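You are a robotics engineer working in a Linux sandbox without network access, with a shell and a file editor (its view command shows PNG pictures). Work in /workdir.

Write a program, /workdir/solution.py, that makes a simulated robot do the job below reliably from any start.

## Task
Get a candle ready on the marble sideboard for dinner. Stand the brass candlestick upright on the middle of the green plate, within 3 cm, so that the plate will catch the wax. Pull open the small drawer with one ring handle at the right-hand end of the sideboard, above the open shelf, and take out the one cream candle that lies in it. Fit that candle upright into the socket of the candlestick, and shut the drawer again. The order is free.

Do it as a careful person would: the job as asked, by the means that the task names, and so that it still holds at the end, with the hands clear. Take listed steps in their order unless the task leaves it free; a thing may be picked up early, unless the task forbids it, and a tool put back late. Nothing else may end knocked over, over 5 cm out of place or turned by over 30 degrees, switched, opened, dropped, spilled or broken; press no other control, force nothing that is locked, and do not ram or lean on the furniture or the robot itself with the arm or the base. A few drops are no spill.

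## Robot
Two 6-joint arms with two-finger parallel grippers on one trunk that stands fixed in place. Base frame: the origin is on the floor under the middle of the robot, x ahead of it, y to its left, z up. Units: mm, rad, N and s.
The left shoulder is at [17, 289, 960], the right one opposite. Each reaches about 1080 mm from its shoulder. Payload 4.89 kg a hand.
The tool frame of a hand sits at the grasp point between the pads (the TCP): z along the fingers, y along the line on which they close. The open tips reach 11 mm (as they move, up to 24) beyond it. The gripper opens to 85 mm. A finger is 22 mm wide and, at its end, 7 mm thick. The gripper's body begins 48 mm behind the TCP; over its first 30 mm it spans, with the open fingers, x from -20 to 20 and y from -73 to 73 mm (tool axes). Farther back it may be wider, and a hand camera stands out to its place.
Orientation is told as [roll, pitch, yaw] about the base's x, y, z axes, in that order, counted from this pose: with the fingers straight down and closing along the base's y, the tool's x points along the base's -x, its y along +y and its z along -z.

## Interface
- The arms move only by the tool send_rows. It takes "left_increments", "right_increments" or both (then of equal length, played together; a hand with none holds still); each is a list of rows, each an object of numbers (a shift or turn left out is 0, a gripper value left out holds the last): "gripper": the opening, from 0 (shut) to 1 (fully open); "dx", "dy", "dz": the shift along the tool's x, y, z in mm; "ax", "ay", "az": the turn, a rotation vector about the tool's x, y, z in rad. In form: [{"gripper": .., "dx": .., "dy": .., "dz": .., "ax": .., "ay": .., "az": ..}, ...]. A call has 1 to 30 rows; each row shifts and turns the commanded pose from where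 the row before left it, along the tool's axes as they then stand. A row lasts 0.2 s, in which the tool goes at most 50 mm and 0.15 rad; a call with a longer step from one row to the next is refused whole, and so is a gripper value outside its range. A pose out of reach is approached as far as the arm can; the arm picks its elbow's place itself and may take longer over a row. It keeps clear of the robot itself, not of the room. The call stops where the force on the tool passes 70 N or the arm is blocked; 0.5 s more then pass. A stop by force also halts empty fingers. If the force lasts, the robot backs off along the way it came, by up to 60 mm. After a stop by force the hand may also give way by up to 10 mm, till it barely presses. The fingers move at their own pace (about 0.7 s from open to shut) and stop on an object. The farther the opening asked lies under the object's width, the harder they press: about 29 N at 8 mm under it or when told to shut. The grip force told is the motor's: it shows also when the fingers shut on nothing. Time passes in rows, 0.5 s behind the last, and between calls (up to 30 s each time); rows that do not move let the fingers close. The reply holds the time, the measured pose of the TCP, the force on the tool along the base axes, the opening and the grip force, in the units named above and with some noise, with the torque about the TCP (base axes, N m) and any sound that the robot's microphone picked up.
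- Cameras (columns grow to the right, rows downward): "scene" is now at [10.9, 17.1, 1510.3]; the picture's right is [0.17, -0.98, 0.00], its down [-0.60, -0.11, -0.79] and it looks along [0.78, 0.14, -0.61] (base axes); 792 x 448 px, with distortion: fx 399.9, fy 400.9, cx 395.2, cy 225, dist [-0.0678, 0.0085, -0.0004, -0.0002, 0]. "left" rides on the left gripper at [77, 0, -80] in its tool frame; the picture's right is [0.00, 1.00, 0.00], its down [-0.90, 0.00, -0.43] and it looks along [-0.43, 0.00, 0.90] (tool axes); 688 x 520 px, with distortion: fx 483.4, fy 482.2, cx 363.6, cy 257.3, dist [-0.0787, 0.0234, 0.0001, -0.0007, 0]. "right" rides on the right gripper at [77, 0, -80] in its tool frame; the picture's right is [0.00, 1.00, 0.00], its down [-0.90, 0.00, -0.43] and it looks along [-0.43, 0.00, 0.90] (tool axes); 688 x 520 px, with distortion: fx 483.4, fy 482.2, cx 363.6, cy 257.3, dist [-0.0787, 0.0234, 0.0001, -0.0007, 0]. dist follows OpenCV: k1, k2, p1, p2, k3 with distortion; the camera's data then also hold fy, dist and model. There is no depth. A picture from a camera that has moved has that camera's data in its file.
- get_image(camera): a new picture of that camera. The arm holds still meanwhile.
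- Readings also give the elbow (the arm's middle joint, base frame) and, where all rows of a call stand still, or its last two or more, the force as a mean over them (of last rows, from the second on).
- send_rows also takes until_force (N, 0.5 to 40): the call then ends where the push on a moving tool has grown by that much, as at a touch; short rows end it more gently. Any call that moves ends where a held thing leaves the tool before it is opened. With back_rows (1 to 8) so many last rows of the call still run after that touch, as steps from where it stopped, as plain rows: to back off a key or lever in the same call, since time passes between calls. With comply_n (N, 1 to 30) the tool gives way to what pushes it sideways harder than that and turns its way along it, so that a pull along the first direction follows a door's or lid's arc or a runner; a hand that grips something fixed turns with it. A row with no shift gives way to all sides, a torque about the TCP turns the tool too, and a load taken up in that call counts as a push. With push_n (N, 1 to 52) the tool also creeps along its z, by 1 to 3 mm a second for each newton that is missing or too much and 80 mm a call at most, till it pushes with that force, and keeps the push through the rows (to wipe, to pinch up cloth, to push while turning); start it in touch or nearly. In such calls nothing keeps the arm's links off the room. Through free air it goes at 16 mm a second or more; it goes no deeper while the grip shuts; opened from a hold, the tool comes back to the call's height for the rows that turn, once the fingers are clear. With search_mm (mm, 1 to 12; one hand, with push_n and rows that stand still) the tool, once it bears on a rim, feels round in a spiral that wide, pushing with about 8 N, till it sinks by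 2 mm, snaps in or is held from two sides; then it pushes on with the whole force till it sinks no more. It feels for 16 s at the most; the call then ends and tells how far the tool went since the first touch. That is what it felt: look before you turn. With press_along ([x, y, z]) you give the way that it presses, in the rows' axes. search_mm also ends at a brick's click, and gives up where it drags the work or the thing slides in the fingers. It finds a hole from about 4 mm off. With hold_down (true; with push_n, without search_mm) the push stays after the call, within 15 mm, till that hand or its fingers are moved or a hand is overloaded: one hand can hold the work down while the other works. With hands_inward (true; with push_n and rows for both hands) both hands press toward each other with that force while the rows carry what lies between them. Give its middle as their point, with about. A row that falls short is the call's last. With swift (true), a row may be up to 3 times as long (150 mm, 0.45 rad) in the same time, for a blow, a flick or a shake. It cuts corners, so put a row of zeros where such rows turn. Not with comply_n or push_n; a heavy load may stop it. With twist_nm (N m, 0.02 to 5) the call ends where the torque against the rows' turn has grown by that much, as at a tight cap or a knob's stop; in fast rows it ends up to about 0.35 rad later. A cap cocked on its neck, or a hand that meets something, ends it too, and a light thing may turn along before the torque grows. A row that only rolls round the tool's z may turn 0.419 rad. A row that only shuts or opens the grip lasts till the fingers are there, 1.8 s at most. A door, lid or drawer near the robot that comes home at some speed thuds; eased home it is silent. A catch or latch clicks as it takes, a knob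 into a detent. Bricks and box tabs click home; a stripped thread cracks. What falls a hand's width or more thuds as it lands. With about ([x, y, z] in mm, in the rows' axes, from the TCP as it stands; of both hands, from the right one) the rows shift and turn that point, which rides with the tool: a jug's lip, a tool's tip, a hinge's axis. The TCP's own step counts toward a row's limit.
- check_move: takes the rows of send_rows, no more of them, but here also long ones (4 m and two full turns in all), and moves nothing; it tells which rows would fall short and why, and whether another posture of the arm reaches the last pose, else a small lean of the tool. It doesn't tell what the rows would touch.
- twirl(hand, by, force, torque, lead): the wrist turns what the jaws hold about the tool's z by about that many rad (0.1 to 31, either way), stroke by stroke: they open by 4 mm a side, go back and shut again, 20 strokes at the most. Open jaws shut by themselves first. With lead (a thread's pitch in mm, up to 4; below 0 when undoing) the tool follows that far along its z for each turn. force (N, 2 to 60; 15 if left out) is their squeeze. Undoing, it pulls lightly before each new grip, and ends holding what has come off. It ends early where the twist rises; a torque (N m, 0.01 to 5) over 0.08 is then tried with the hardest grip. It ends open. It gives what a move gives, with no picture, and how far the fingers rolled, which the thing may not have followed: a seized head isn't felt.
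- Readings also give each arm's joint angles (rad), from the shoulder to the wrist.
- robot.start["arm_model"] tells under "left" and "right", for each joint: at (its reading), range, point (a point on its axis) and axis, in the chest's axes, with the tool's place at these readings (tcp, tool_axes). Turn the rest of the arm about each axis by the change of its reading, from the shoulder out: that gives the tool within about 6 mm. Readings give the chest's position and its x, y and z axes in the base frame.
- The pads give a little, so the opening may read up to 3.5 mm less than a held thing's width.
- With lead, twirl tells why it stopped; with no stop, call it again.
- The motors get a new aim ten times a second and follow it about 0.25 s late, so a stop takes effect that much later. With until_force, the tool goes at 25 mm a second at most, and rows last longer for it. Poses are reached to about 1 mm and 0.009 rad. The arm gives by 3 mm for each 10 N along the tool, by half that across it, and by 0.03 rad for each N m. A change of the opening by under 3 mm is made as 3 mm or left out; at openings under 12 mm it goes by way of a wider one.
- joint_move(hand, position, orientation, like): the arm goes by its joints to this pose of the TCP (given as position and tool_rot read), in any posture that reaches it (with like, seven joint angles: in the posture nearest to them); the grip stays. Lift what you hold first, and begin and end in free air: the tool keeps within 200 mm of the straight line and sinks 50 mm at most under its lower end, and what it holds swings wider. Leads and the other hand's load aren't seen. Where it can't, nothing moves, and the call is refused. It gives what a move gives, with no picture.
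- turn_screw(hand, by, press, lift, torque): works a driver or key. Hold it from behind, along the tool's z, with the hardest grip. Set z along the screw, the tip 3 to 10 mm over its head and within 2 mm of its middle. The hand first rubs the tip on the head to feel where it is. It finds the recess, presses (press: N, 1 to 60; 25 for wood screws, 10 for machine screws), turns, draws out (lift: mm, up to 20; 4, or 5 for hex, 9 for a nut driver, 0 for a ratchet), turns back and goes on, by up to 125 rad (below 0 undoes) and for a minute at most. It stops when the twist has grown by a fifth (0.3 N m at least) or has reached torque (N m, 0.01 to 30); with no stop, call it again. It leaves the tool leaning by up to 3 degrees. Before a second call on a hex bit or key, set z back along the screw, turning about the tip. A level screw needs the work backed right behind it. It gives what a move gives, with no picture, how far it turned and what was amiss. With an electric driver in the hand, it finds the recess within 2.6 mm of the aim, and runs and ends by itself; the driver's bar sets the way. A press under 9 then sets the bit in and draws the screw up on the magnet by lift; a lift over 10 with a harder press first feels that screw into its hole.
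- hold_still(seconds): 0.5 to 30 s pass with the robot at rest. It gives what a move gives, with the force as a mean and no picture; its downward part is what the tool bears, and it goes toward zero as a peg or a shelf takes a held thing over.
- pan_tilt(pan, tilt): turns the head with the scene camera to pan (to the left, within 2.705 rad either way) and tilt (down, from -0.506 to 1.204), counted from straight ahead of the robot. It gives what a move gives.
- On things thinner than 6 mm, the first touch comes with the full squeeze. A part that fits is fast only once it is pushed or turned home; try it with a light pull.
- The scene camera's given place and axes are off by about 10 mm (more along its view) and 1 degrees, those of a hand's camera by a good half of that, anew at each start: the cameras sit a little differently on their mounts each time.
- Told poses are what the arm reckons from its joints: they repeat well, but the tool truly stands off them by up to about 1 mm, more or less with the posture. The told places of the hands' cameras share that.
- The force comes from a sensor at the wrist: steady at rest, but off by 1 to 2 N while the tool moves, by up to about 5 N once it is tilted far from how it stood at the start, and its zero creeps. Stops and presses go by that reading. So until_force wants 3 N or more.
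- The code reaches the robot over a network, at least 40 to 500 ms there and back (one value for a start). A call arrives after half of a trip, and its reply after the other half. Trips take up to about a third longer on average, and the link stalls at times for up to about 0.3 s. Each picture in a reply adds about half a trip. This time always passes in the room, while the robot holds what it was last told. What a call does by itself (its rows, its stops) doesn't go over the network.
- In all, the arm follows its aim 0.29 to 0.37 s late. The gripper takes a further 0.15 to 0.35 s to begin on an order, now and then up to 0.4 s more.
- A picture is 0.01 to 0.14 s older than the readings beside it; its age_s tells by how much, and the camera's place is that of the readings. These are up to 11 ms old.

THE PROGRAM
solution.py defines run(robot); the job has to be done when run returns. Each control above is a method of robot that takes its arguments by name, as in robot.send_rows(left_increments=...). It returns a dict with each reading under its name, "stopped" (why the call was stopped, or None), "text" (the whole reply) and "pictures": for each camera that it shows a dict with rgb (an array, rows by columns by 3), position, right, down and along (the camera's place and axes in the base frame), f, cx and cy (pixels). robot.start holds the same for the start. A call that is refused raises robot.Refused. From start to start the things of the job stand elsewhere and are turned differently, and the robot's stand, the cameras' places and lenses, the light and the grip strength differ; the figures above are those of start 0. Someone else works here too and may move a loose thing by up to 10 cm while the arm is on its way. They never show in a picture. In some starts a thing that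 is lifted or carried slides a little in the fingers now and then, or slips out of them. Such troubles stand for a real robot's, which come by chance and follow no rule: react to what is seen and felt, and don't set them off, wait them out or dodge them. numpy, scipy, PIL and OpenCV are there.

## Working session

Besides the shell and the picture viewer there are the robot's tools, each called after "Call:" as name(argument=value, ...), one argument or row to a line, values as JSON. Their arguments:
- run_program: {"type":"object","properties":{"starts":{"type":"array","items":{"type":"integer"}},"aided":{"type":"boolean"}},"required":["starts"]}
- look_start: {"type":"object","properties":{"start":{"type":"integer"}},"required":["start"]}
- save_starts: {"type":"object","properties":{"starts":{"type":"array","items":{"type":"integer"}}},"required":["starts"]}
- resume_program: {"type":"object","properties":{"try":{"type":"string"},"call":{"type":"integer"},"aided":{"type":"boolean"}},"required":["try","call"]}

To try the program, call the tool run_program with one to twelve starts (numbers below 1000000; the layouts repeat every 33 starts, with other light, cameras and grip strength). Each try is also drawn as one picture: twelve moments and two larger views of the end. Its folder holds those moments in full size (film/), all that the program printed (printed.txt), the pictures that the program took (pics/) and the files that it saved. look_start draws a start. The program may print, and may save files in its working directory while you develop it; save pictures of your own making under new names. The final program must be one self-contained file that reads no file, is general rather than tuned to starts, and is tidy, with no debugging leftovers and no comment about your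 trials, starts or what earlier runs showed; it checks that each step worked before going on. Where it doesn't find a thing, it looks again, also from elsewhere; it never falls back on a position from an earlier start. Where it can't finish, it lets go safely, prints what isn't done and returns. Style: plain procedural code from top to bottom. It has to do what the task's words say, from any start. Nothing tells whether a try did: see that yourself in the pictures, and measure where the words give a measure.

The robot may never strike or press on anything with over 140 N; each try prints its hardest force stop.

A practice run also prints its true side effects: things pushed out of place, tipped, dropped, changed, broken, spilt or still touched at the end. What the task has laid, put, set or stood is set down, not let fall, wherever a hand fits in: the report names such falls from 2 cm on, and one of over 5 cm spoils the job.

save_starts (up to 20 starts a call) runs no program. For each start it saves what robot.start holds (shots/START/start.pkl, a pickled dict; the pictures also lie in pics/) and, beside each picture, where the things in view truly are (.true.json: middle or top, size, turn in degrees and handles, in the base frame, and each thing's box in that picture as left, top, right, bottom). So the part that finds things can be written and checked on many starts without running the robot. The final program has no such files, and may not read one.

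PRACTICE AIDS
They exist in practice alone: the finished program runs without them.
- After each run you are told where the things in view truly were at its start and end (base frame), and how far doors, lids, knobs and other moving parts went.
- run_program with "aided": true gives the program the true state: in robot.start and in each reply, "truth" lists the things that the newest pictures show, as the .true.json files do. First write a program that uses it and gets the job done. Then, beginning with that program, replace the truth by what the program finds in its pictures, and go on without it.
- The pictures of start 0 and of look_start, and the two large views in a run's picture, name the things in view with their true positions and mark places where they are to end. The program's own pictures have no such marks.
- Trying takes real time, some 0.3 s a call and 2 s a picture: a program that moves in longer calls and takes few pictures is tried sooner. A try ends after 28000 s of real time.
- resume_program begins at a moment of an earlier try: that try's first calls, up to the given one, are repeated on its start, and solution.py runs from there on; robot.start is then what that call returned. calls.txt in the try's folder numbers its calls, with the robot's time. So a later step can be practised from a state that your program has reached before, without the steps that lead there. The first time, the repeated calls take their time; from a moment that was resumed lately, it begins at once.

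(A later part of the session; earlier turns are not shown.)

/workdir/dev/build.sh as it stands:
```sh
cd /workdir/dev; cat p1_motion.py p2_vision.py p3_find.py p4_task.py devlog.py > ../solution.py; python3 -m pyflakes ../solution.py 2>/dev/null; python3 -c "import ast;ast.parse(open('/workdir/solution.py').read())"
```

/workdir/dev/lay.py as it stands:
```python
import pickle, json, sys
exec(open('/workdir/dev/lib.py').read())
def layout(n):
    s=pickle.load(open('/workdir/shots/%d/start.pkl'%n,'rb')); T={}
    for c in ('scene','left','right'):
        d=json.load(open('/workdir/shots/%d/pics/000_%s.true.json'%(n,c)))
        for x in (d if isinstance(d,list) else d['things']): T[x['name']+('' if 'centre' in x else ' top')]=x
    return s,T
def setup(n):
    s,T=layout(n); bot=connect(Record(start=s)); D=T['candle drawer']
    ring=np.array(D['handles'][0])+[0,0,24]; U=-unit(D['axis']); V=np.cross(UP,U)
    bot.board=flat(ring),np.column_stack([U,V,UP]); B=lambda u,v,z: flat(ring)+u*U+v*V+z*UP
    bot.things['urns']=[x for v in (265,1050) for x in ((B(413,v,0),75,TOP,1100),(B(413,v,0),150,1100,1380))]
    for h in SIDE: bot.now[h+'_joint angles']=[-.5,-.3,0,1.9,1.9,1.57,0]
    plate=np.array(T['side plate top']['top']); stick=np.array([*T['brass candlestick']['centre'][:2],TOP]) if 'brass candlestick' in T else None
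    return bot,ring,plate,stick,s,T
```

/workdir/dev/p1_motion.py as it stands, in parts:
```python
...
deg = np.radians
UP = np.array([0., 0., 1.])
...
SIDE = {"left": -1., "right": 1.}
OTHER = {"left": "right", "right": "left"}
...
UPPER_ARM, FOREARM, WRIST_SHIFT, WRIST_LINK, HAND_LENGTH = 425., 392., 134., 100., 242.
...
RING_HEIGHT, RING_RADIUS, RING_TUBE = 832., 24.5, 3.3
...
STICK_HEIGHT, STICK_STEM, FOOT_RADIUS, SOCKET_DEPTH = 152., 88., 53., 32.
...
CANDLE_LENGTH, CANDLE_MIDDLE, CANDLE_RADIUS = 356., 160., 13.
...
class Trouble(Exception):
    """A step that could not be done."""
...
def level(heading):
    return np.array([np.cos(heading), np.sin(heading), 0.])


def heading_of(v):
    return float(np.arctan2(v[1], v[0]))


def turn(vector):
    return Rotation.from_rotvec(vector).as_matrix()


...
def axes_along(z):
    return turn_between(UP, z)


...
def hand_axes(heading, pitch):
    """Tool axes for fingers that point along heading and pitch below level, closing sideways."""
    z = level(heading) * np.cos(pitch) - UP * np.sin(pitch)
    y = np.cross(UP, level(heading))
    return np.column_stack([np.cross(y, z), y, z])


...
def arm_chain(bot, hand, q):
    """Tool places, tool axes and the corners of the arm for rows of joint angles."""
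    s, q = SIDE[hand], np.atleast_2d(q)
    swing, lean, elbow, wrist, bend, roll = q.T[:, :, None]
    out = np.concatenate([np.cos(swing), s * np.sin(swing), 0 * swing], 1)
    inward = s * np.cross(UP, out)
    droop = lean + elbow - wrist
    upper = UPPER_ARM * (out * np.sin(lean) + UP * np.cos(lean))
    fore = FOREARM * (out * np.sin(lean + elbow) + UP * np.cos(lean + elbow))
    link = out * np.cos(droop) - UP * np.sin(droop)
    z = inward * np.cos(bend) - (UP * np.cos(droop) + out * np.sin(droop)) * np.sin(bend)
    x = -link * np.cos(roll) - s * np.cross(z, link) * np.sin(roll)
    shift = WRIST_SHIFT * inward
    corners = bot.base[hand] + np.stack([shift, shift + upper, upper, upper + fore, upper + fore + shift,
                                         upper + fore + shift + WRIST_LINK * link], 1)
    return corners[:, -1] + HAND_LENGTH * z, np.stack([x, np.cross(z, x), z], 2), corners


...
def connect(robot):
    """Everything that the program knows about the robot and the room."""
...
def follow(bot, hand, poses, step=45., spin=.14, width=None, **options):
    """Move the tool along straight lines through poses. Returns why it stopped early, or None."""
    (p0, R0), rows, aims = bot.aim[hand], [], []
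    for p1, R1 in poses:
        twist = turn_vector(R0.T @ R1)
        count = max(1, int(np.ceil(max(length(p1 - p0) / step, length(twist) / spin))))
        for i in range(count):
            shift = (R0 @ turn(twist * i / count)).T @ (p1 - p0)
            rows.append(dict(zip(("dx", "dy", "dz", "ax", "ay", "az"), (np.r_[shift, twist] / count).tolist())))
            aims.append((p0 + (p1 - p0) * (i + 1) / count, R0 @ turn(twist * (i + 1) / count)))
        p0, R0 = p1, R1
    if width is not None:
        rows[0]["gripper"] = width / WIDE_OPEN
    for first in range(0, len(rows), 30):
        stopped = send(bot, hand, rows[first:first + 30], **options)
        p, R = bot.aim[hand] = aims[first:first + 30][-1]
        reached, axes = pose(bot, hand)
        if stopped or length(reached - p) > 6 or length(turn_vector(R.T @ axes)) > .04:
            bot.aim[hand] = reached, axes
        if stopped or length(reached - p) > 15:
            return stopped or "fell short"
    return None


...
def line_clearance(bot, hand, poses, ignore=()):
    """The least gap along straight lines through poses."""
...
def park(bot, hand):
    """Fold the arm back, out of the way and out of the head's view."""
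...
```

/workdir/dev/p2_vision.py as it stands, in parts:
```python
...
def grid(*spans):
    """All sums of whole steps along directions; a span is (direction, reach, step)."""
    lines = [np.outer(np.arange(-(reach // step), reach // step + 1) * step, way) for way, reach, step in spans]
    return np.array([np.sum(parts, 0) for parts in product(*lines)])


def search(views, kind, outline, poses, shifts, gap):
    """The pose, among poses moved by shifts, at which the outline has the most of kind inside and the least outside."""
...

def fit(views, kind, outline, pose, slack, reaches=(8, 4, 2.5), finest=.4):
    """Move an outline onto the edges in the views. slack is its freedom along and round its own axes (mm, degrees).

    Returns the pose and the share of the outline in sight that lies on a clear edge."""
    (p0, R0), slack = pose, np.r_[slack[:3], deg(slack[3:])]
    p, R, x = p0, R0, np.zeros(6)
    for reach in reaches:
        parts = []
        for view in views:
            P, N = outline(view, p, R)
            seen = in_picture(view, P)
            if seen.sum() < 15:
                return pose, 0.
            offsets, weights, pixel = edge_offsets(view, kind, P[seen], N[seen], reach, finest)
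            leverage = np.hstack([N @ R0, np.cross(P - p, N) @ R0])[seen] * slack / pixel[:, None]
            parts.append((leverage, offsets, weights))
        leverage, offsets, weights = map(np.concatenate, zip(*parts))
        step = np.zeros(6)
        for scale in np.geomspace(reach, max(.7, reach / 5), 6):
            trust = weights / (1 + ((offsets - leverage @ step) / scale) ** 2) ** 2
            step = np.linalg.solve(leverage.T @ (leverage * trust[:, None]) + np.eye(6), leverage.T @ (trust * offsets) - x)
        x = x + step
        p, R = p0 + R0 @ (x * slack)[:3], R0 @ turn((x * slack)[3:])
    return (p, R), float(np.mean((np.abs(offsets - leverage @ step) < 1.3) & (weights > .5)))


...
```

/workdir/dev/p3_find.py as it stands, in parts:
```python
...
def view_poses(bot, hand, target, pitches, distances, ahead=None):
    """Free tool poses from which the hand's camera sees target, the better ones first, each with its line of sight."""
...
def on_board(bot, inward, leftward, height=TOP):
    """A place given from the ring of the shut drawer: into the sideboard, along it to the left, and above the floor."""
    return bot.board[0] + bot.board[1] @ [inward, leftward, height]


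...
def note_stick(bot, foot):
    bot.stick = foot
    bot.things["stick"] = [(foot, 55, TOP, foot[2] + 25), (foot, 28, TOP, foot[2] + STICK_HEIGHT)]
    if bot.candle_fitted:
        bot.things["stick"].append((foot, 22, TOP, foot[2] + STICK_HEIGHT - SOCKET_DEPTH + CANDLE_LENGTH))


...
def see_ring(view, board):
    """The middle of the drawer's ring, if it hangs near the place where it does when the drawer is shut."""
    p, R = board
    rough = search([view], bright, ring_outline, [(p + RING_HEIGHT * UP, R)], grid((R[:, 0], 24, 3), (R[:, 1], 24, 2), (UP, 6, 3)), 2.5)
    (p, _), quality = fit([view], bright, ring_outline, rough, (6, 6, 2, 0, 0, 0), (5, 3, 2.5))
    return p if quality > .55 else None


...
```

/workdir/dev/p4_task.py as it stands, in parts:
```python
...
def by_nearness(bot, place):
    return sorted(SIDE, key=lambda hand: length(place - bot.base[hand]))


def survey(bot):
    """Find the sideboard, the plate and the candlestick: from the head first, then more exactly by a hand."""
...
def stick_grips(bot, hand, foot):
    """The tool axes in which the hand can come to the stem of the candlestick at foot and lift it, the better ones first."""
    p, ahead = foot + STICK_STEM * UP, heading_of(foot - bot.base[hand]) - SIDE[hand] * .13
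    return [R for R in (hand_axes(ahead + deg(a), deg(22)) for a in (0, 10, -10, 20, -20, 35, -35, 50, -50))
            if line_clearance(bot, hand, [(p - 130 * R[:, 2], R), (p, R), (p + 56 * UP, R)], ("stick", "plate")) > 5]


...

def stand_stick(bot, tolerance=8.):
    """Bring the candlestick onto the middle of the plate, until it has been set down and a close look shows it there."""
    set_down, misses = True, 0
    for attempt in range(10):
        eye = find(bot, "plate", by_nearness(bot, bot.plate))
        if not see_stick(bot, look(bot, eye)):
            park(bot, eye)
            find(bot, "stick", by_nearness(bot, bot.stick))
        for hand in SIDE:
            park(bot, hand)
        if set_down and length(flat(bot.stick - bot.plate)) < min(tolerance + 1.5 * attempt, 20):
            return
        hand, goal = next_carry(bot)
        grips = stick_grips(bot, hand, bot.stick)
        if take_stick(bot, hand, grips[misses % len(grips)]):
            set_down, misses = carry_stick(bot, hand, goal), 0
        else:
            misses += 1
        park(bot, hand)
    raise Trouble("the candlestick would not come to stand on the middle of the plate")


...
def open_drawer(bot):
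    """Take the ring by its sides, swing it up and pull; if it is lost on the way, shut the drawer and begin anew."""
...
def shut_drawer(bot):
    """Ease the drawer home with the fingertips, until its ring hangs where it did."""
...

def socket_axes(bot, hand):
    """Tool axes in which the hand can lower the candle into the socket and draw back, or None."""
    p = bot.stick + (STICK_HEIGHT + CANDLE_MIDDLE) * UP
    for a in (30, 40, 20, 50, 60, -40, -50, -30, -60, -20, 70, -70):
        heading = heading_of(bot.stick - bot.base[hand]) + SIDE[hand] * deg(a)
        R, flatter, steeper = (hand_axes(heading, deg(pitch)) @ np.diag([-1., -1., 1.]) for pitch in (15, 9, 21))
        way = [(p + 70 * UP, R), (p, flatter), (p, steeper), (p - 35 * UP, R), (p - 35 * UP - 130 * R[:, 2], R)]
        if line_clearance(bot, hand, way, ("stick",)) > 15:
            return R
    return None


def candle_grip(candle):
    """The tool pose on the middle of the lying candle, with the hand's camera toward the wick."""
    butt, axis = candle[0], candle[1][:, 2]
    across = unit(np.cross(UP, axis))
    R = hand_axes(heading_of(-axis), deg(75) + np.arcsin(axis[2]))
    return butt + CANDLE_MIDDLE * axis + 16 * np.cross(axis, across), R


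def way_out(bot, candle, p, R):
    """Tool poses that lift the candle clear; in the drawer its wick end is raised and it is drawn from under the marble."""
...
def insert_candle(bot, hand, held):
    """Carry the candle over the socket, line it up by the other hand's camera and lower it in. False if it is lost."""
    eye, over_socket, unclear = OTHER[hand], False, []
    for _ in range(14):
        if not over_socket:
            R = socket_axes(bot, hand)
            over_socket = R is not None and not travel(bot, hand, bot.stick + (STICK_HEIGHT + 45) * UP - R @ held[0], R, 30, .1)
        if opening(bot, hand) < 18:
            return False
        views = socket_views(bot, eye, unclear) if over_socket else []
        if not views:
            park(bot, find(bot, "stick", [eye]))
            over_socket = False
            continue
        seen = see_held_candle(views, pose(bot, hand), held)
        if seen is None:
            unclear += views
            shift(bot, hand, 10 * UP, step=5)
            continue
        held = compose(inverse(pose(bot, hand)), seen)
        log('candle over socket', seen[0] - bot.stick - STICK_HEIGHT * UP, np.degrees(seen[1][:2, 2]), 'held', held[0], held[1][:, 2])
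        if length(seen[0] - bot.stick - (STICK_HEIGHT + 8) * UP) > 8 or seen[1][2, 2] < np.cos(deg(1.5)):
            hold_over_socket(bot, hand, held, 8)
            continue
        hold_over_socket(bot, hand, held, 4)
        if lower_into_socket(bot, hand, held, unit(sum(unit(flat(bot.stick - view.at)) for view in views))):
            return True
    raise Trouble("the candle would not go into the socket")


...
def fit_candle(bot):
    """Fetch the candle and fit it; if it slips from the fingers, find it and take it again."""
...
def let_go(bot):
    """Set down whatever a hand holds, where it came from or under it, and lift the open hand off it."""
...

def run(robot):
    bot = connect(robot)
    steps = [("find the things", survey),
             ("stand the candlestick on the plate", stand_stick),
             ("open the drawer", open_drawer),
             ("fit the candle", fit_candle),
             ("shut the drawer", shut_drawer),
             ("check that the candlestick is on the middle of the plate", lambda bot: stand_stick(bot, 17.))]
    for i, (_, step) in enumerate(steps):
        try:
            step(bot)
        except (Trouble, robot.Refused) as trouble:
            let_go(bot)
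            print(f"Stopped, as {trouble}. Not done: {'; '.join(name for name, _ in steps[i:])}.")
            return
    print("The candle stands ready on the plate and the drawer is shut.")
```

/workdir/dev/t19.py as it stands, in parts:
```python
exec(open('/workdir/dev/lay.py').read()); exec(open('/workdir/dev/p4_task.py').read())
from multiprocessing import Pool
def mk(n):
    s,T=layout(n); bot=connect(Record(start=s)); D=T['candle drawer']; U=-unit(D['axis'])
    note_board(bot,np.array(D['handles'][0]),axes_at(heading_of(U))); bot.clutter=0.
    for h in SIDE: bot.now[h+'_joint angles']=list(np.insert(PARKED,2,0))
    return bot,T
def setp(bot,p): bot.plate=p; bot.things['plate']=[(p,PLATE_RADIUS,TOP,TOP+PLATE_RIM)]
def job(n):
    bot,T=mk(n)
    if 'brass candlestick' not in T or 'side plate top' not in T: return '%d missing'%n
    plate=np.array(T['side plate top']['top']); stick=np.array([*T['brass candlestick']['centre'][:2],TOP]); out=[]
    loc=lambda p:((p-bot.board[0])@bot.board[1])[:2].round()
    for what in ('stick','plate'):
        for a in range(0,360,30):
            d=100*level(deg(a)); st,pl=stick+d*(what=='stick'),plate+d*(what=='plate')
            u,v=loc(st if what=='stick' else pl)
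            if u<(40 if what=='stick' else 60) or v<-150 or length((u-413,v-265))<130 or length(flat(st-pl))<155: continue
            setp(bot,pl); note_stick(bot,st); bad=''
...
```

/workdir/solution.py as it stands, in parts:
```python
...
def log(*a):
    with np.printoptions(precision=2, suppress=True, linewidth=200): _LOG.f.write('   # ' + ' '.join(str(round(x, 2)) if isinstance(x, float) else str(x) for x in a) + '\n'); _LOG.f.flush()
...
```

```bash
cd /workdir/dev; cat > t25.py <<'E'
exec(open('/workdir/dev/t19.py').read().split('def job')[0])
B={}
for n in range(33):
    bot,T=mk(n); key=(round(bot.board[0][0]/10),round(bot.board[0][1]/10),round(np.degrees(heading_of(bot.board[1][:,0]))))
    B.setdefault(key,[n,[]])[1].append(((np.array(T['side plate top']['top'])-bot.board[0])@bot.board[1])[:2])
US=list(range(60,261,40)); VS=list(range(420,-61,-30))
def job(key):
    n,known=B[key]; bot,T=mk(n); rows=[]
    R=bot.board[1]; candle=(on_board(bot,67,-38,806),axes_along(-R[:,0])); p,Rg=candle_grip(candle)
    way=[(p+95*UP,Rg),(p+25*UP,Rg)]+way_out(bot,candle,p,Rg)[2:]; bot.drawer_out=385.
    takers=[h for h in by_nearness(bot,p) if line_clearance(bot,h,way,('drawer','plate'))>0]
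    for u in US[::-1]:
        s=''
        for v in VS:
            pl=on_board(bot,u,v,936); setp(bot,pl); note_stick(bot,pl); bot.drawer_out=385.
            ok=[h for h in takers if socket_axes(bot,h) is not None]
            c='.' if not ok else ok[0][0] if len(view_poses(bot,OTHER[ok[0]],pl+182*UP,(10,20,35),(250,300,360,430,500,570)))>1 else 'e'
            bot.drawer_out=0.
            if not any(stick_grips(bot,h,pl) for h in SIDE): c='x'
            if any(abs(k[0]-u)<=20 and abs(k[1]-v)<=15 for k in known): c=c.upper()
            s+=c
        rows.append(s)
    return key,takers,rows
with Pool(2) as P:
    O=P.map(job,sorted(B))
for i in range(0,len(O),5):
    print('  '.join(('%s%s'%(k,''.join(t[0] for t in tk))).replace(' ','').ljust(17) for k,tk,_ in O[i:i+5]))
    for j in range(len(US)): print('  '.join(r[j] for _,_,r in O[i:i+5]))
E
time python3 t25.py
```

```text
(60,39,45)lr       (63,43,45)lr       (67,32,45)lr       (67,46,45)l        (70,-20,0)rl     
ee.......llllllll  eee......llllllll  lll......llllllll  eee......llllllll  ll.......rrrrrrrr
eelll.lllllllllll  eeell.lllllllllll  llll.llllllllllll  eeeel.lllllllllll  llll.lllrRrrrrrrr
elllllllLllllllll  eelllllllllllllll  llllllllLllllllll  eeelllllllllLllll  llllrrrrrrrrrrrrr
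lllllllllLlllllll  eelllllllllllllll  lllllllllllllllll  eelllllllllllllll  llrrRRrrrrrrrrrrr
ellllllllllllllll  llllllllllLlllLll  lllllllllllllllll  eelllllllllllllll  rrrrrrrrrrRrrrrrr
lllllllllllllllll  ellllllllllllllll  lllllllllllllllll  lllllllllllllllll  rrrrrrrrrrrrrrrrr
(70,-14,0)rl       (75,-24,0)r        (75,-20,0)rl       (75,-14,0)rl       (80,-20,0)rl     
ll........rrrrrrr  ............rrrrr  ll...........rrrr  ll.............rr  ......xxx........
llll..llrrrrrrrrr  ........rrrrrrrrr  llll.....rrrrrrrr  llll.......rRrRrr  l..............rr
llllllrrRrrrrrrrr  .....rRrrrrrrrrrr  lllllllrrrrrrrrrr  llllllllrrrrrrRrr  llllll....rrrrrrr
llllrrrrrrrrrrrrr  ...rrrrrrrrRrrrrr  llllrrrRrRRRrRrrr  llllllrrrrrrRrrrr  lllllllrrrrrrrRrr
llrrrrrrrrRrRrrrr  .rrrrrrrrRrrrrrrr  llrrrrrrrRRRrrrrr  lLllrrrrrrrrrrrrr  lllllrrrrrrRrrrrr
lrrrrrrrrrrrrrrrr  rrrrrrrrrrrrrrrrr  lrrrrrrrrRrrrrrrr  llrrrrrrrrrrrrrrr  lllrrrrrrrrrrrrrr
(80,-14,0)rl     
........xxx......
lll.............r
lllllll.....rrrrr
lllllllllrrrrrrrr
lllllllrrrrrrrrrr
lllllrrrrrrrrrrrr
real	2m45.202s
user	4m41.552s
sys	0m20.618s
```

```bash
cd /workdir/dev; python3 - <<'E'
s=open('t25.py').read()
s=s.replace("B={}\n",'''def socket_axes(bot, hand):
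    p = bot.stick + (STICK_HEIGHT + CANDLE_MIDDLE) * UP
    for (play, room), a in product(((6, 15), (3, 0)), (30, 40, 20, 50, 60, -40, -50, -30, -60, -20, 70, -70, 10, 0, -10)):
        heading = heading_of(bot.stick - bot.base[hand]) + SIDE[hand] * deg(a)
        R, flatter, steeper = (hand_axes(heading, deg(15 + by)) @ np.diag([-1., -1., 1.]) for by in (0, -play, play))
        way = [(p + 70 * UP, R), (p, flatter), (p, steeper), (p - 35 * UP, R), (p - 35 * UP - 130 * R[:, 2], R)]
        if line_clearance(bot, hand, way, ("stick",)) > room:
            return R
    return None
B={}
''')
open('t26.py','w').write(s)
E
time python3 t26.py
```

```text
(60,39,45)lr       (63,43,45)lr       (67,32,45)lr       (67,46,45)l        (70,-20,0)rl     
eell....lllllllll  eeee....lllllllll  llll....lllllllll  eeee....lllllllll  lll.....rrrrrrrrr
eelllllllllllllll  eeellllllllllllll  lllllllllllllllll  eeeelllllllllllll  llllllrrrRrrrrrrr
elllllllLllllllll  eelllllllllllllll  llllllllLllllllll  eeelllllllllLllll  lllrrrrrrrrrrrrrr
lllllllllLlllllll  eelllllllllllllll  lllllllllllllllll  eelllllllllllllll  lrrrRRrrrrrrrrrrr
ellllllllllllllll  llllllllllLlllLll  lllllllllllllllll  eelllllllllllllll  rrrrrrrrrrRrrrrrr
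lllllllllllllllll  ellllllllllllllll  lllllllllllllllll  lllllllllllllllll  rrrrrrrrrrrrrrrrr
(70,-14,0)rl       (75,-24,0)r        (75,-20,0)rl       (75,-14,0)rl       (80,-20,0)rl     
lll......rrrrrrrr  ..........rrrrrrr  lll........rrrrrr  lll..........rrrr  ......xxx........
lllllllrrrrrrrrrr  ......rrrrrrrrrrr  llllll..rrrrrrrrr  llllll..llrrRrRrr  lll.........rrrrr
lllllrrrRrrrrrrrr  ....rrRrrrrrrrrrr  lllllrrrrrrrrrrrr  lllllllrrrrrrrRrr  lllllll..rrrrrrrr
lllrrrrrrrrrrrrrr  ..rrrrrrrrrRrrrrr  lllrrrrRrRRRrRrrr  lllllrrrrrrrRrrrr  llllllrrrrrrrrRrr
lrrrrrrrrrRrRrrrr  rrrrrrrrrRrrrrrrr  lrrrrrrrrRRRrrrrr  lLlrrrrrrrrrrrrrr  llllrrrrrrrRrrrrr
rrrrrrrrrrrrrrrrr  rrrrrrrrrrrrrrrrr  rrrrrrrrrRrrrrrrr  llrrrrrrrrrrrrrrr  llrrrrrrrrrrrrrrr
(80,-14,0)rl     
........xxx......
lllll.........rrr
lllllllll..Rrrrrr
llllllllrrrrrrrrr
llllllrrrrrrrrrrr
llllrrrrrrrrrrrrr
real	2m30.248s
user	4m14.666s
sys	0m17.415s
```

```bash
cd /workdir/dev; python3 - <<'E'
s=open('p4_task.py').read()
a=s.index('def socket_axes('); b=s.index('def candle_grip(')
s=s[:a]+'''def socket_axes(bot, hand):
    """Tool axes in which the hand can lower the candle into the socket and draw back, with play to spare if it can; or None."""
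    p = bot.stick + (STICK_HEIGHT + CANDLE_MIDDLE) * UP
    for (play, room), a in product(((6, 15), (3, 0)), (30, 40, 20, 50, 60, -40, -50, -30, -60, -20, 70, -70, 10, 0, -10)):
        heading = heading_of(bot.stick - bot.base[hand]) + SIDE[hand] * deg(a)
        R, flatter, steeper = (hand_axes(heading, deg(15 + by)) @ np.diag([-1., -1., 1.]) for by in (0, -play, play))
        way = [(p + 70 * UP, R), (p, flatter), (p, steeper), (p - 35 * UP, R), (p - 35 * UP - 130 * R[:, 2], R)]
        if line_clearance(bot, hand, way, ("stick",)) > room:
            return R
    return None


'''+s[b:]
open('p4_task.py','w').write(s)
E
cat > t27.py <<'E'
exec(open('/workdir/dev/t19.py').read().split('def job')[0])
def job(n):
    bot,T=mk(n); plate=np.array(T['side plate top']['top']); setp(bot,plate)
    R=bot.board[1]; candle=(on_board(bot,67,-38,806),axes_along(-R[:,0])); p,Rg=candle_grip(candle)
    way=[(p+95*UP,Rg),(p+25*UP,Rg)]+way_out(bot,candle,p,Rg)[2:]; bot.drawer_out=385.; out=[]
    takers=[h for h in by_nearness(bot,p) if line_clearance(bot,h,way,('drawer','plate'))>0]
    for d in [0*UP]+[20*level(deg(a)) for a in range(0,360,60)]:
        note_stick(bot,plate+d); c='.'
        for h in takers:
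            A=socket_axes(bot,h)
            if A is not None: c=h[0]+'%d'%round(SIDE[h]*np.degrees(heading_of(A[:,2])-heading_of(bot.stick-bot.base[h]))); break
        out.append(c)
    return n,' '.join(out)
with Pool(2) as P:
    for o in P.imap(job,range(33)): print(*o,end=' | ')
E
python3 t27.py
```

```text
0 r30 r30 r30 r30 r30 r30 r30 | 1 r30 r30 r30 r30 r30 r30 r30 | 2 r30 r30 r30 r30 r30 r30 r30 | 3 r30 r30 r30 r30 r30 r30 r30 | 4 r30 r30 r30 r30 r30 r30 r30 | 5 r30 r30 r30 r30 r30 r30 r30 | 6 r30 r30 r30 r30 r30 r30 r30 | 7 r30 r30 r30 r30 r30 r30 r30 | 8 r30 r30 r30 r30 r30 r30 r30 | 9 r30 r30 r30 r30 r30 r30 r30 | 10 r30 r30 r30 r30 r30 r30 r30 | 11 r30 r30 r30 r30 r30 r30 r30 | 12 r30 r30 r30 r30 r30 r30 r30 | 13 r30 r20 r20 r30 r30 r30 r30 | 14 r30 r30 r30 r30 r30 r30 r30 | 15 l30 l30 l30 l30 l30 l30 l30 | 16 l20 l20 l20 l20 l-40 l-40 l20 | 17 r30 r30 r30 r30 r30 r30 r30 | 18 l30 l30 l30 l30 l30 l30 l30 | 19 r30 r30 r30 r30 r30 r30 r30 | 20 r30 r30 r30 r30 r30 r30 r30 | 21 l30 l30 l-40 l30 l30 l30 l30 | 22 r30 r30 r30 r30 r30 r30 r30 | 23 l20 l20 l20 l20 l-40 l-40 l20 | 24 r30 r30 r30 r30 r30 r30 r30 | 25 r30 r30 r30 r30 r30 r30 r30 | 26 r30 r30 r30 r30 r30 r30 r30 | 27 l20 l20 l20 l20 l20 l20 l20 | 28 r30 r20 r20 r30 r30 r30 r30 | 29 r30 r30 r30 r30 r30 r30 r30 | 30 r30 r30 r30 r30 r30 r30 r30 | 31 l30 l30 l30 l30 l20 l20 l30 | 32 r30 r30 r30 r30 r30 r30 r30 | 
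```

```bash
cd /workdir/dev; cat > clean.sh <<'E'
cd /workdir/dev; cat p1_motion.py p2_vision.py p3_find.py p4_task.py | grep -v '^ *log(' > ../solution.py; python3 -c "import ast;ast.parse(open('/workdir/solution.py').read())"
E
sh clean.sh; python3 - <<'E'
import ast,re,builtins
src=open('/workdir/solution.py').read(); t=ast.parse(src)
top=set()
for n in t.body:
    if isinstance(n,(ast.FunctionDef,ast.ClassDef)): top.add(n.name)
    elif isinstance(n,ast.Assign):
        for x in ast.walk(n.targets[0]):
            if isinstance(x,ast.Name): top.add(x.id)
    elif isinstance(n,(ast.Import,ast.ImportFrom)):
        for a in n.names: top.add(a.asname or a.name)
loads={x.id for x in ast.walk(t) if isinstance(x,ast.Name) and isinstance(x.ctx,ast.Load)}
print('unused',top-loads)
for f in t.body:
    if isinstance(f,ast.FunctionDef):
        st={x.id for x in ast.walk(f) if isinstance(x,ast.Name) and isinstance(x.ctx,ast.Store)}|{x.arg for x in ast.walk(f) if isinstance(x,ast.arg)}|{x.name for x in ast.walk(f) if isinstance(x,(ast.FunctionDef,ast.ExceptHandler)) and x is not f and x.name}
        ld={x.id for x in ast.walk(f) if isinstance(x,ast.Name) and isinstance(x.ctx,ast.Load)}
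        if st-ld-{'_'}: print(f.name,'unused locals',st-ld-{'_'})
        if ld-st-top-set(dir(builtins)): print(f.name,'undefined',ld-st-top-set(dir(builtins)))
        if st&top: print(f.name,'shadows',st&top)
print(len(src.split('\n')),max(map(len,src.split('\n'))),[i+1 for i,l in enumerate(src.split('\n')) if len(l)>130])
E
grep -n "log(\|open(\|print(" ../solution.py
```

```text
unused {'run'}
arm_chain shadows {'shift'}
follow shadows {'shift'}
fit shadows {'pose'}
1325 136 [708]
411:    return np.log(np.maximum(2 * rgb[..., 2] - rgb[..., 0], 0) + 50)
415:    return np.log(rgb.mean(-1) + 25)
1322:            print(f"Stopped, as {trouble}. Not done: {'; '.join(name for name, _ in steps[i:])}.")
1324:    print("The candle stands ready on the plate and the drawer is shut.")
```

```bash
cd /workdir/dev; python3 - <<'E'
s=open('p1_motion.py').read()
s=s.replace('''    shift = WRIST_SHIFT * inward
    corners = bot.base[hand] + np.stack([shift, shift + upper, upper, upper + fore, upper + fore + shift,
                                         upper + fore + shift + WRIST_LINK * link], 1)''','''    aside = WRIST_SHIFT * inward
    corners = bot.base[hand] + np.stack([aside, aside + upper, upper, upper + fore, upper + fore + aside,
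                                         upper + fore + aside + WRIST_LINK * link], 1)''')
s=s.replace('''            shift = (R0 @ turn(twist * i / count)).T @ (p1 - p0)
            rows.append(dict(zip(("dx", "dy", "dz", "ax", "ay", "az"), (np.r_[shift, twist] / count).tolist())))''','''            way = (R0 @ turn(twist * i / count)).T @ (p1 - p0)
            rows.append(dict(zip(("dx", "dy", "dz", "ax", "ay", "az"), (np.r_[way, twist] / count).tolist())))''')
open('p1_motion.py','w').write(s)
s=open('p2_vision.py').read()
s=s.replace("def fit(views, kind, outline, pose, slack,","def fit(views, kind, outline, rough, slack,").replace("(p0, R0), slack = pose, np.r_","(p0, R0), slack = rough, np.r_").replace("                return pose, 0.","                return rough, 0.")
open('p2_vision.py','w').write(s)
s=open('p3_find.py').read()
s=s.replace('''    rough = search([view], bright, ring_outline, [(p + RING_HEIGHT * UP, R)], grid((R[:, 0], 24, 3), (R[:, 1], 24, 2), (UP, 6, 3)), 2.5)
''','''    shifts = grid((R[:, 0], 24, 3), (R[:, 1], 24, 2), (UP, 6, 3))
    rough = search([view], bright, ring_outline, [(p + RING_HEIGHT * UP, R)], shifts, 2.5)
''')
open('p3_find.py','w').write(s)
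s=open('p4_task.py').read()
s=s.replace('''    raise Trouble("the candle would not go into the socket")''','''    park(bot, eye)
    raise Trouble("the candle would not go into the socket")''')
s=s.replace("def stand_stick(bot, tolerance=8.):","def stand_stick(bot, tolerance):")
s=s[:s.index('def run(robot):')]+'''def run(robot):
    bot = connect(robot)
    to_do = ["stand the candlestick on the plate", "open the drawer", "fit the candle", "shut the drawer"]
    try:
        survey(bot)
        stand_stick(bot, tolerance=8.)
        to_do.pop(0)
        open_drawer(bot)
        to_do.pop(0)
        fit_candle(bot)
        to_do.pop(0)
        shut_drawer(bot)
        to_do = ["make sure that the candlestick is still on the middle of the plate"]
        stand_stick(bot, tolerance=17.)
    except (Trouble, robot.Refused) as trouble:
        let_go(bot)
        print(f"Stopped, as {trouble}. Not done: {'; '.join(to_do)}.")
        return
    print("The candle stands ready on the plate and the drawer is shut.")
'''
open('p4_task.py','w').write(s)
E
sh build.sh
```

```text
(no output)
```

Call:
run_program(
  starts=[123,124,127,128,129,131,132,145,150,152,154,158],
)

```text
start 123: the program ran to its end; ended at 303 s after 132 calls; force stops 0; side effects: none; picture: runs/023_start123/film.png
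truly, at the start (base frame, mm): candle drawer middle [934.0, -195.0, 818.0], slid to 0.0 (shut 0.0, open 400.0); brass candlestick middle [989.0, 360.0, 1006.0], turned 131.0 degrees; side plate top [801.0, -67.0, 936.0], turned 100.0 degrees
truly, at the end (base frame, mm): candle drawer middle [934.0, -195.0, 818.0], slid to -0.0 (shut 0.0, open 400.0); brass candlestick middle [803.0, -70.0, 1012.0], turned 92.0 degrees; side plate top [801.0, -67.0, 936.0], turned 100.0 degrees; spare candle middle [802.0, -69.0, 1234.0], turned 130.0 degrees; candlestick socket top [803.0, -70.0, 1056.0], turned 92.0 degrees
truly, parts that move: candle drawer slides from 0 (shut) to 400 (open) mm: 0 at the start, 0 to 383.9 on the way, -0 at the end; candle drawer ring turns from 0 (shut) to 120 (open) degrees: 0 at the start, 0 to 79.7 on the way, 1.6 at the end; drawer key turns from 0 (shut) to 90 (open) degrees: -0 at the start, -0 to -0 on the way, -0 at the end; silver drawer ring turns from 0 (shut) to 120 (open) degrees: 0 at the start, 0 to 0 on the way, 0 at the end; silver drawer slides from 0 (shut) to 400 (open) mm: 0 at the start, 0 to 0 on the way, 0 at the end
The candle stands ready on the plate and the drawer is shut.

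start 124: the program ran to its end; ended at 275 s after 119 calls; force stops 0; side effects: none; picture: runs/023_start124/film.png
truly, at the start (base frame, mm): candle drawer middle [984.0, -145.0, 818.0], slid to 0.0 (shut 0.0, open 400.0); brass candlestick middle [963.0, 378.0, 1006.0], turned -31.0 degrees; side plate top [930.0, -151.0, 936.0], turned 154.0 degrees
truly, at the end (base frame, mm): candle drawer middle [984.0, -145.0, 818.0], slid to -0.0 (shut 0.0, open 400.0); brass candlestick middle [932.0, -151.0, 1012.0], turned -61.0 degrees; side plate top [930.0, -151.0, 936.0], turned 154.0 degrees; spare candle middle [932.0, -150.0, 1234.0], turned 122.0 degrees; candlestick socket top [932.0, -151.0, 1056.0], turned -61.0 degrees
truly, parts that move: candle drawer slides from 0 (shut) to 400 (open) mm: 0 at the start, 0 to 383.8 on the way, -0 at the end; candle drawer ring turns from 0 (shut) to 120 (open) degrees: 0 at the start, 0 to 80.2 on the way, 1.6 at the end; silver drawer ring turns from 0 (shut) to 120 (open) degrees: 0 at the start, 0 to 0 on the way, 0 at the end; drawer key turns from 0 (shut) to 90 (open) degrees: -0 at the start, -0 to -0 on the way, -0 at the end; silver drawer slides from 0 (shut) to 400 (open) mm: 0 at the start, 0 to 0 on the way, 0 at the end
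The candle stands ready on the plate and the drawer is shut.

start 127: the program ran to its end; ended at 354 s after 135 calls; force stops 0; side effects: none; picture: runs/023_start127/film.png
truly, at the start (base frame, mm): candle drawer middle [984.0, -145.0, 818.0], slid to 0.0 (shut 0.0, open 400.0); brass candlestick middle [875.0, 358.0, 1006.0], turned 142.0 degrees; side plate top [979.0, -98.0, 936.0], turned -77.0 degrees
truly, at the end (base frame, mm): candle drawer middle [984.0, -145.0, 818.0], slid to -0.0 (shut 0.0, open 400.0); brass candlestick middle [981.0, -98.0, 1012.0], turned 101.0 degrees; side plate top [979.0, -98.0, 936.0], turned -77.0 degrees; spare candle middle [981.0, -98.0, 1234.0], turned 124.0 degrees; candlestick socket top [981.0, -98.0, 1056.0], turned 101.0 degrees
truly, parts that move: candle drawer slides from 0 (shut) to 400 (open) mm: 0 at the start, 0 to 382.8 on the way, -0 at the end; candle drawer ring turns from 0 (shut) to 120 (open) degrees: 0 at the start, 0 to 79 on the way, 1.6 at the end; silver drawer ring turns from 0 (shut) to 120 (open) degrees: 0 at the start, 0 to 0 on the way, 0 at the end; drawer key turns from 0 (shut) to 90 (open) degrees: -0 at the start, -0 to -0 on the way, -0 at the end; silver drawer slides from 0 (shut) to 400 (open) mm: 0 at the start, 0 to 0 on the way, 0 at the end
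The candle stands ready on the plate and the drawer is shut.

start 128: the program ran to its end; ended at 366 s after 144 calls; force stops 0; side effects: none; picture: runs/023_start128/film.png
truly, at the start (base frame, mm): candle drawer middle [984.0, -195.0, 818.0], slid to 0.0 (shut 0.0, open 400.0); brass candlestick middle [940.0, 330.0, 1006.0], turned 106.0 degrees; side plate top [903.0, -105.0, 936.0], turned 144.0 degrees
truly, at the end (base frame, mm): candle drawer middle [984.0, -195.0, 818.0], slid to -0.0 (shut 0.0, open 400.0); brass candlestick middle [898.0, -107.0, 1012.0], turned 68.0 degrees; side plate top [903.0, -105.0, 936.0], turned 144.0 degrees; spare candle middle [898.0, -107.0, 1234.0], turned 126.0 degrees; candlestick socket top [898.0, -107.0, 1056.0], turned 68.0 degrees
truly, parts that move: candle drawer slides from 0 (shut) to 400 (open) mm: 0 at the start, 0 to 384.2 on the way, -0 at the end; candle drawer ring turns from 0 (shut) to 120 (open) degrees: 0 at the start, 0 to 81.2 on the way, 1.5 at the end; silver drawer ring turns from 0 (shut) to 120 (open) degrees: 0 at the start, 0 to 0 on the way, 0 at the end; drawer key turns from 0 (shut) to 90 (open) degrees: -0 at the start, -0 to -0 on the way, -0 at the end; silver drawer slides from 0 (shut) to 400 (open) mm: 0 at the start, 0 to 0 on the way, 0 at the end
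The candle stands ready on the plate and the drawer is shut.

start 129: the program ran to its end; ended at 280 s after 121 calls; force stops 0; side effects: none; picture: runs/023_start129/film.png
truly, at the start (base frame, mm): candle drawer middle [984.0, -145.0, 818.0], slid to 0.0 (shut 0.0, open 400.0); brass candlestick middle [785.0, 90.0, 1006.0], turned 95.0 degrees; side plate top [959.0, -147.0, 936.0], turned 67.0 degrees; candlestick socket top [785.0, 90.0, 1050.0], turned 95.0 degrees
truly, at the end (base frame, mm): candle drawer middle [984.0, -145.0, 818.0], slid to -0.0 (shut 0.0, open 400.0); brass candlestick middle [959.0, -152.0, 1012.0], turned 86.0 degrees; side plate top [959.0, -147.0, 936.0], turned 67.0 degrees; spare candle middle [959.0, -151.0, 1234.0], turned 122.0 degrees; candlestick socket top [959.0, -152.0, 1056.0], turned 86.0 degrees
truly, parts that move: candle drawer slides from 0 (shut) to 400 (open) mm: 0 at the start, 0 to 383.3 on the way, -0 at the end; candle drawer ring turns from 0 (shut) to 120 (open) degrees: 0 at the start, 0 to 80.8 on the way, 1.5 at the end; silver drawer ring turns from 0 (shut) to 120 (open) degrees: 0 at the start, 0 to 0 on the way, 0 at the end
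The candle stands ready on the plate and the drawer is shut.

start 131: the program ran to its end; ended at 285 s after 128 calls; force stops 0; side effects: none; picture: runs/023_start131/film.png
truly, at the start (base frame, mm): candle drawer middle [984.0, -195.0, 818.0], slid to 0.0 (shut 0.0, open 400.0); brass candlestick middle [1015.0, 335.0, 1006.0], turned -115.0 degrees; side plate top [867.0, -64.0, 936.0], turned -78.0 degrees; candlestick socket top [1015.0, 335.0, 1050.0], turned -115.0 degrees
truly, at the end (base frame, mm): candle drawer middle [984.0, -195.0, 818.0], slid to -0.0 (shut 0.0, open 400.0); brass candlestick middle [867.0, -63.0, 1012.0], turned -141.0 degrees; side plate top [867.0, -64.0, 936.0], turned -78.0 degrees; spare candle middle [867.0, -63.0, 1234.0], turned 130.0 degrees; candlestick socket top [867.0, -63.0, 1056.0], turned -141.0 degrees
truly, parts that move: candle drawer slides from 0 (shut) to 400 (open) mm: 0 at the start, 0 to 382.5 on the way, -0 at the end; candle drawer ring turns from 0 (shut) to 120 (open) degrees: 0 at the start, 0 to 82.9 on the way, 1.5 at the end; silver drawer ring turns from 0 (shut) to 120 (open) degrees: 0 at the start, 0 to 0 on the way, 0 at the end; drawer key turns from 0 (shut) to 90 (open) degrees: -0 at the start, -0 to -0 on the way, -0 at the end; silver drawer slides from 0 (shut) to 400 (open) mm: 0 at the start, 0 to 0 on the way, 0 at the end
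The candle stands ready on the plate and the drawer is shut.

start 132: the program ran to its end; ended at 280 s after 120 calls; force stops 0; side effects: none; picture: runs/023_start132/film.png
truly, at the start (base frame, mm): candle drawer middle [934.0, -195.0, 818.0], slid to 0.0 (shut 0.0, open 400.0); brass candlestick middle [998.0, 324.0, 1006.0], turned 37.0 degrees; side plate top [845.0, 98.0, 936.0], turned 0.0 degrees
truly, at the end (base frame, mm): candle drawer middle [934.0, -195.0, 818.0], slid to -0.0 (shut 0.0, open 400.0); brass candlestick middle [847.0, 96.0, 1012.0], turned 20.0 degrees; side plate top [845.0, 98.0, 936.0], turned 0.0 degrees; spare candle middle [847.0, 96.0, 1234.0], turned 138.0 degrees; candlestick socket top [847.0, 96.0, 1056.0], turned 20.0 degrees
truly, parts that move: candle drawer slides from 0 (shut) to 400 (open) mm: 0 at the start, 0 to 382.5 on the way, -0 at the end; candle drawer ring turns from 0 (shut) to 120 (open) degrees: 0 at the start, 0 to 78.5 on the way, 1.7 at the end; silver drawer ring turns from 0 (shut) to 120 (open) degrees: 0 at the start, 0 to 0 on the way, 0 at the end; silver drawer slides from 0 (shut) to 400 (open) mm: 0 at the start, 0 to 0 on the way, 0 at the end; drawer key turns from 0 (shut) to 90 (open) degrees: -0 at the start, -0 to -0 on the way, -0 at the end
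The candle stands ready on the plate and the drawer is shut.

start 145: the program ran to its end; ended at 290 s after 134 calls; force stops 0; side effects: none; picture: runs/023_start145/film.png
truly, at the start (base frame, mm): candle drawer middle [1034.0, -145.0, 818.0], slid to 0.0 (shut 0.0, open 400.0); brass candlestick middle [1012.0, 251.0, 1006.0], turned 1.0 degrees; side plate top [964.0, -59.0, 936.0], turned -128.0 degrees
truly, at the end (base frame, mm): candle drawer middle [1034.0, -145.0, 818.0], slid to -0.0 (shut 0.0, open 400.0); brass candlestick middle [967.0, -61.0, 1012.0], turned -17.0 degrees; side plate top [964.0, -59.0, 936.0], turned -128.0 degrees; spare candle middle [967.0, -61.0, 1234.0], turned 124.0 degrees; candlestick socket top [967.0, -61.0, 1056.0], turned -17.0 degrees
truly, parts that move: candle drawer slides from 0 (shut) to 400 (open) mm: 0 at the start, 0 to 383.1 on the way, -0 at the end; candle drawer ring turns from 0 (shut) to 120 (open) degrees: 0 at the start, 0 to 82 on the way, 1.5 at the end; silver drawer ring turns from 0 (shut) to 120 (open) degrees: 0 at the start, 0 to 0 on the way, 0 at the end
The candle stands ready on the plate and the drawer is shut.

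start 150: the program ran to its end; ended at 279 s after 123 calls; force stops 0; side effects: none; picture: runs/023_start150/film.png
truly, at the start (base frame, mm): candle drawer middle [984.0, -145.0, 818.0], slid to 0.0 (shut 0.0, open 400.0); brass candlestick middle [971.0, 431.0, 1006.0], turned 59.0 degrees; side plate top [843.0, 240.0, 936.0], turned 0.0 degrees; candlestick socket top [971.0, 431.0, 1050.0], turned 59.0 degrees
truly, at the end (base frame, mm): candle drawer middle [984.0, -145.0, 818.0], slid to -0.0 (shut 0.0, open 400.0); brass candlestick middle [844.0, 242.0, 1012.0], turned 46.0 degrees; side plate top [843.0, 240.0, 936.0], turned 0.0 degrees; spare candle middle [843.0, 241.0, 1234.0], turned 32.0 degrees; candlestick socket top [844.0, 242.0, 1056.0], turned 46.0 degrees
truly, parts that move: candle drawer slides from 0 (shut) to 400 (open) mm: 0 at the start, 0 to 383.2 on the way, -0 at the end; candle drawer ring turns from 0 (shut) to 120 (open) degrees: 0 at the start, 0 to 74.9 on the way, 1.5 at the end; silver drawer ring turns from 0 (shut) to 120 (open) degrees: 0 at the start, 0 to 0 on the way, 0 at the end; drawer key turns from 0 (shut) to 90 (open) degrees: -0 at the start, -0 to -0 on the way, -0 at the end; silver drawer slides from 0 (shut) to 400 (open) mm: 0 at the start, 0 to 0 on the way, 0 at the end
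The candle stands ready on the plate and the drawer is shut.

start 152: the program ran to its end; ended at 308 s after 126 calls; force stops 0; side effects: none; picture: runs/023_start152/film.png
truly, at the start (base frame, mm): candle drawer middle [934.0, -145.0, 818.0], slid to 0.0 (shut 0.0, open 400.0); brass candlestick middle [817.0, 251.0, 1006.0], turned -1.0 degrees; side plate top [811.0, -83.0, 936.0], turned 72.0 degrees; candlestick socket top [817.0, 251.0, 1050.0], turned -1.0 degrees
truly, at the end (base frame, mm): candle drawer middle [934.0, -145.0, 818.0], slid to -0.0 (shut 0.0, open 400.0); brass candlestick middle [808.0, -86.0, 1012.0], turned -22.0 degrees; side plate top [811.0, -83.0, 936.0], turned 72.0 degrees; spare candle middle [808.0, -86.0, 1234.0], turned 129.0 degrees; candlestick socket top [808.0, -86.0, 1056.0], turned -22.0 degrees
truly, parts that move: candle drawer slides from 0 (shut) to 400 (open) mm: 0 at the start, 0 to 381.4 on the way, -0 at the end; candle drawer ring turns from 0 (shut) to 120 (open) degrees: 0 at the start, 0 to 82.5 on the way, 1.6 at the end; silver drawer ring turns from 0 (shut) to 120 (open) degrees: 0 at the start, 0 to 0 on the way, 0 at the end; drawer key turns from 0 (shut) to 90 (open) degrees: -0 at the start, -0 to -0 on the way, -0 at the end
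The candle stands ready on the plate and the drawer is shut.

start 154: the program ran to its end; ended at 338 s after 126 calls; force stops 0; side effects: none; picture: runs/023_start154/film.png
truly, at the start (base frame, mm): candle drawer middle [984.0, -195.0, 818.0], slid to 0.0 (shut 0.0, open 400.0); brass candlestick middle [951.0, 184.0, 1006.0], turned -73.0 degrees; side plate top [866.0, -44.0, 936.0], turned -15.0 degrees; candlestick socket top [951.0, 184.0, 1050.0], turned -73.0 degrees
truly, at the end (base frame, mm): candle drawer middle [984.0, -195.0, 818.0], slid to -0.0 (shut 0.0, open 400.0); brass candlestick middle [873.0, -46.0, 1012.0], turned -97.0 degrees; side plate top [866.0, -44.0, 936.0], turned -15.0 degrees; spare candle middle [873.0, -47.0, 1234.0], turned 130.0 degrees; candlestick socket top [873.0, -46.0, 1056.0], turned -97.0 degrees
truly, parts that move: candle drawer slides from 0 (shut) to 400 (open) mm: 0 at the start, 0 to 382 on the way, -0 at the end; candle drawer ring turns from 0 (shut) to 120 (open) degrees: 0 at the start, 0 to 79.5 on the way, 1.6 at the end; silver drawer ring turns from 0 (shut) to 120 (open) degrees: 0 at the start, 0 to 0 on the way, 0 at the end
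The candle stands ready on the plate and the drawer is shut.

start 158: the program ran to its end; ended at 303 s after 127 calls; force stops 0; side effects: none; picture: runs/023_start158/film.png
truly, at the start (base frame, mm): candle drawer middle [984.0, -195.0, 818.0], slid to 0.0 (shut 0.0, open 400.0); brass candlestick middle [948.0, 87.0, 1006.0], turned -99.0 degrees; side plate top [876.0, -165.0, 936.0], turned 52.0 degrees; candlestick socket top [948.0, 87.0, 1050.0], turned -99.0 degrees
truly, at the end (base frame, mm): candle drawer middle [984.0, -195.0, 818.0], slid to -0.0 (shut 0.0, open 400.0); brass candlestick middle [880.0, -165.0, 1012.0], turned -114.0 degrees; side plate top [876.0, -165.0, 936.0], turned 52.0 degrees; spare candle middle [880.0, -165.0, 1234.0], turned 123.0 degrees; candlestick socket top [880.0, -165.0, 1056.0], turned -114.0 degrees; candle drawer ring middle [751.0, -195.0, 833.0], turned to 1.6 degrees (shut 0.0, open 120.0); side plate middle [876.0, -165.0, 940.0], turned 52.0 degrees; silver drawer ring middle [752.0, 265.0, 832.0], turned to 0.0 degrees (shut 0.0, open 120.0)
truly, parts that move: candle drawer slides from 0 (shut) to 400 (open) mm: 0 at the start, 0 to 379.9 on the way, -0 at the end; candle drawer ring turns from 0 (shut) to 120 (open) degrees: 0 at the start, 0 to 77.8 on the way, 1.6 at the end; silver drawer ring turns from 0 (shut) to 120 (open) degrees: 0 at the start, 0 to 0 on the way, 0 at the end
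Stopped, as the drawer would not shut. Not done: shut the drawer.
```

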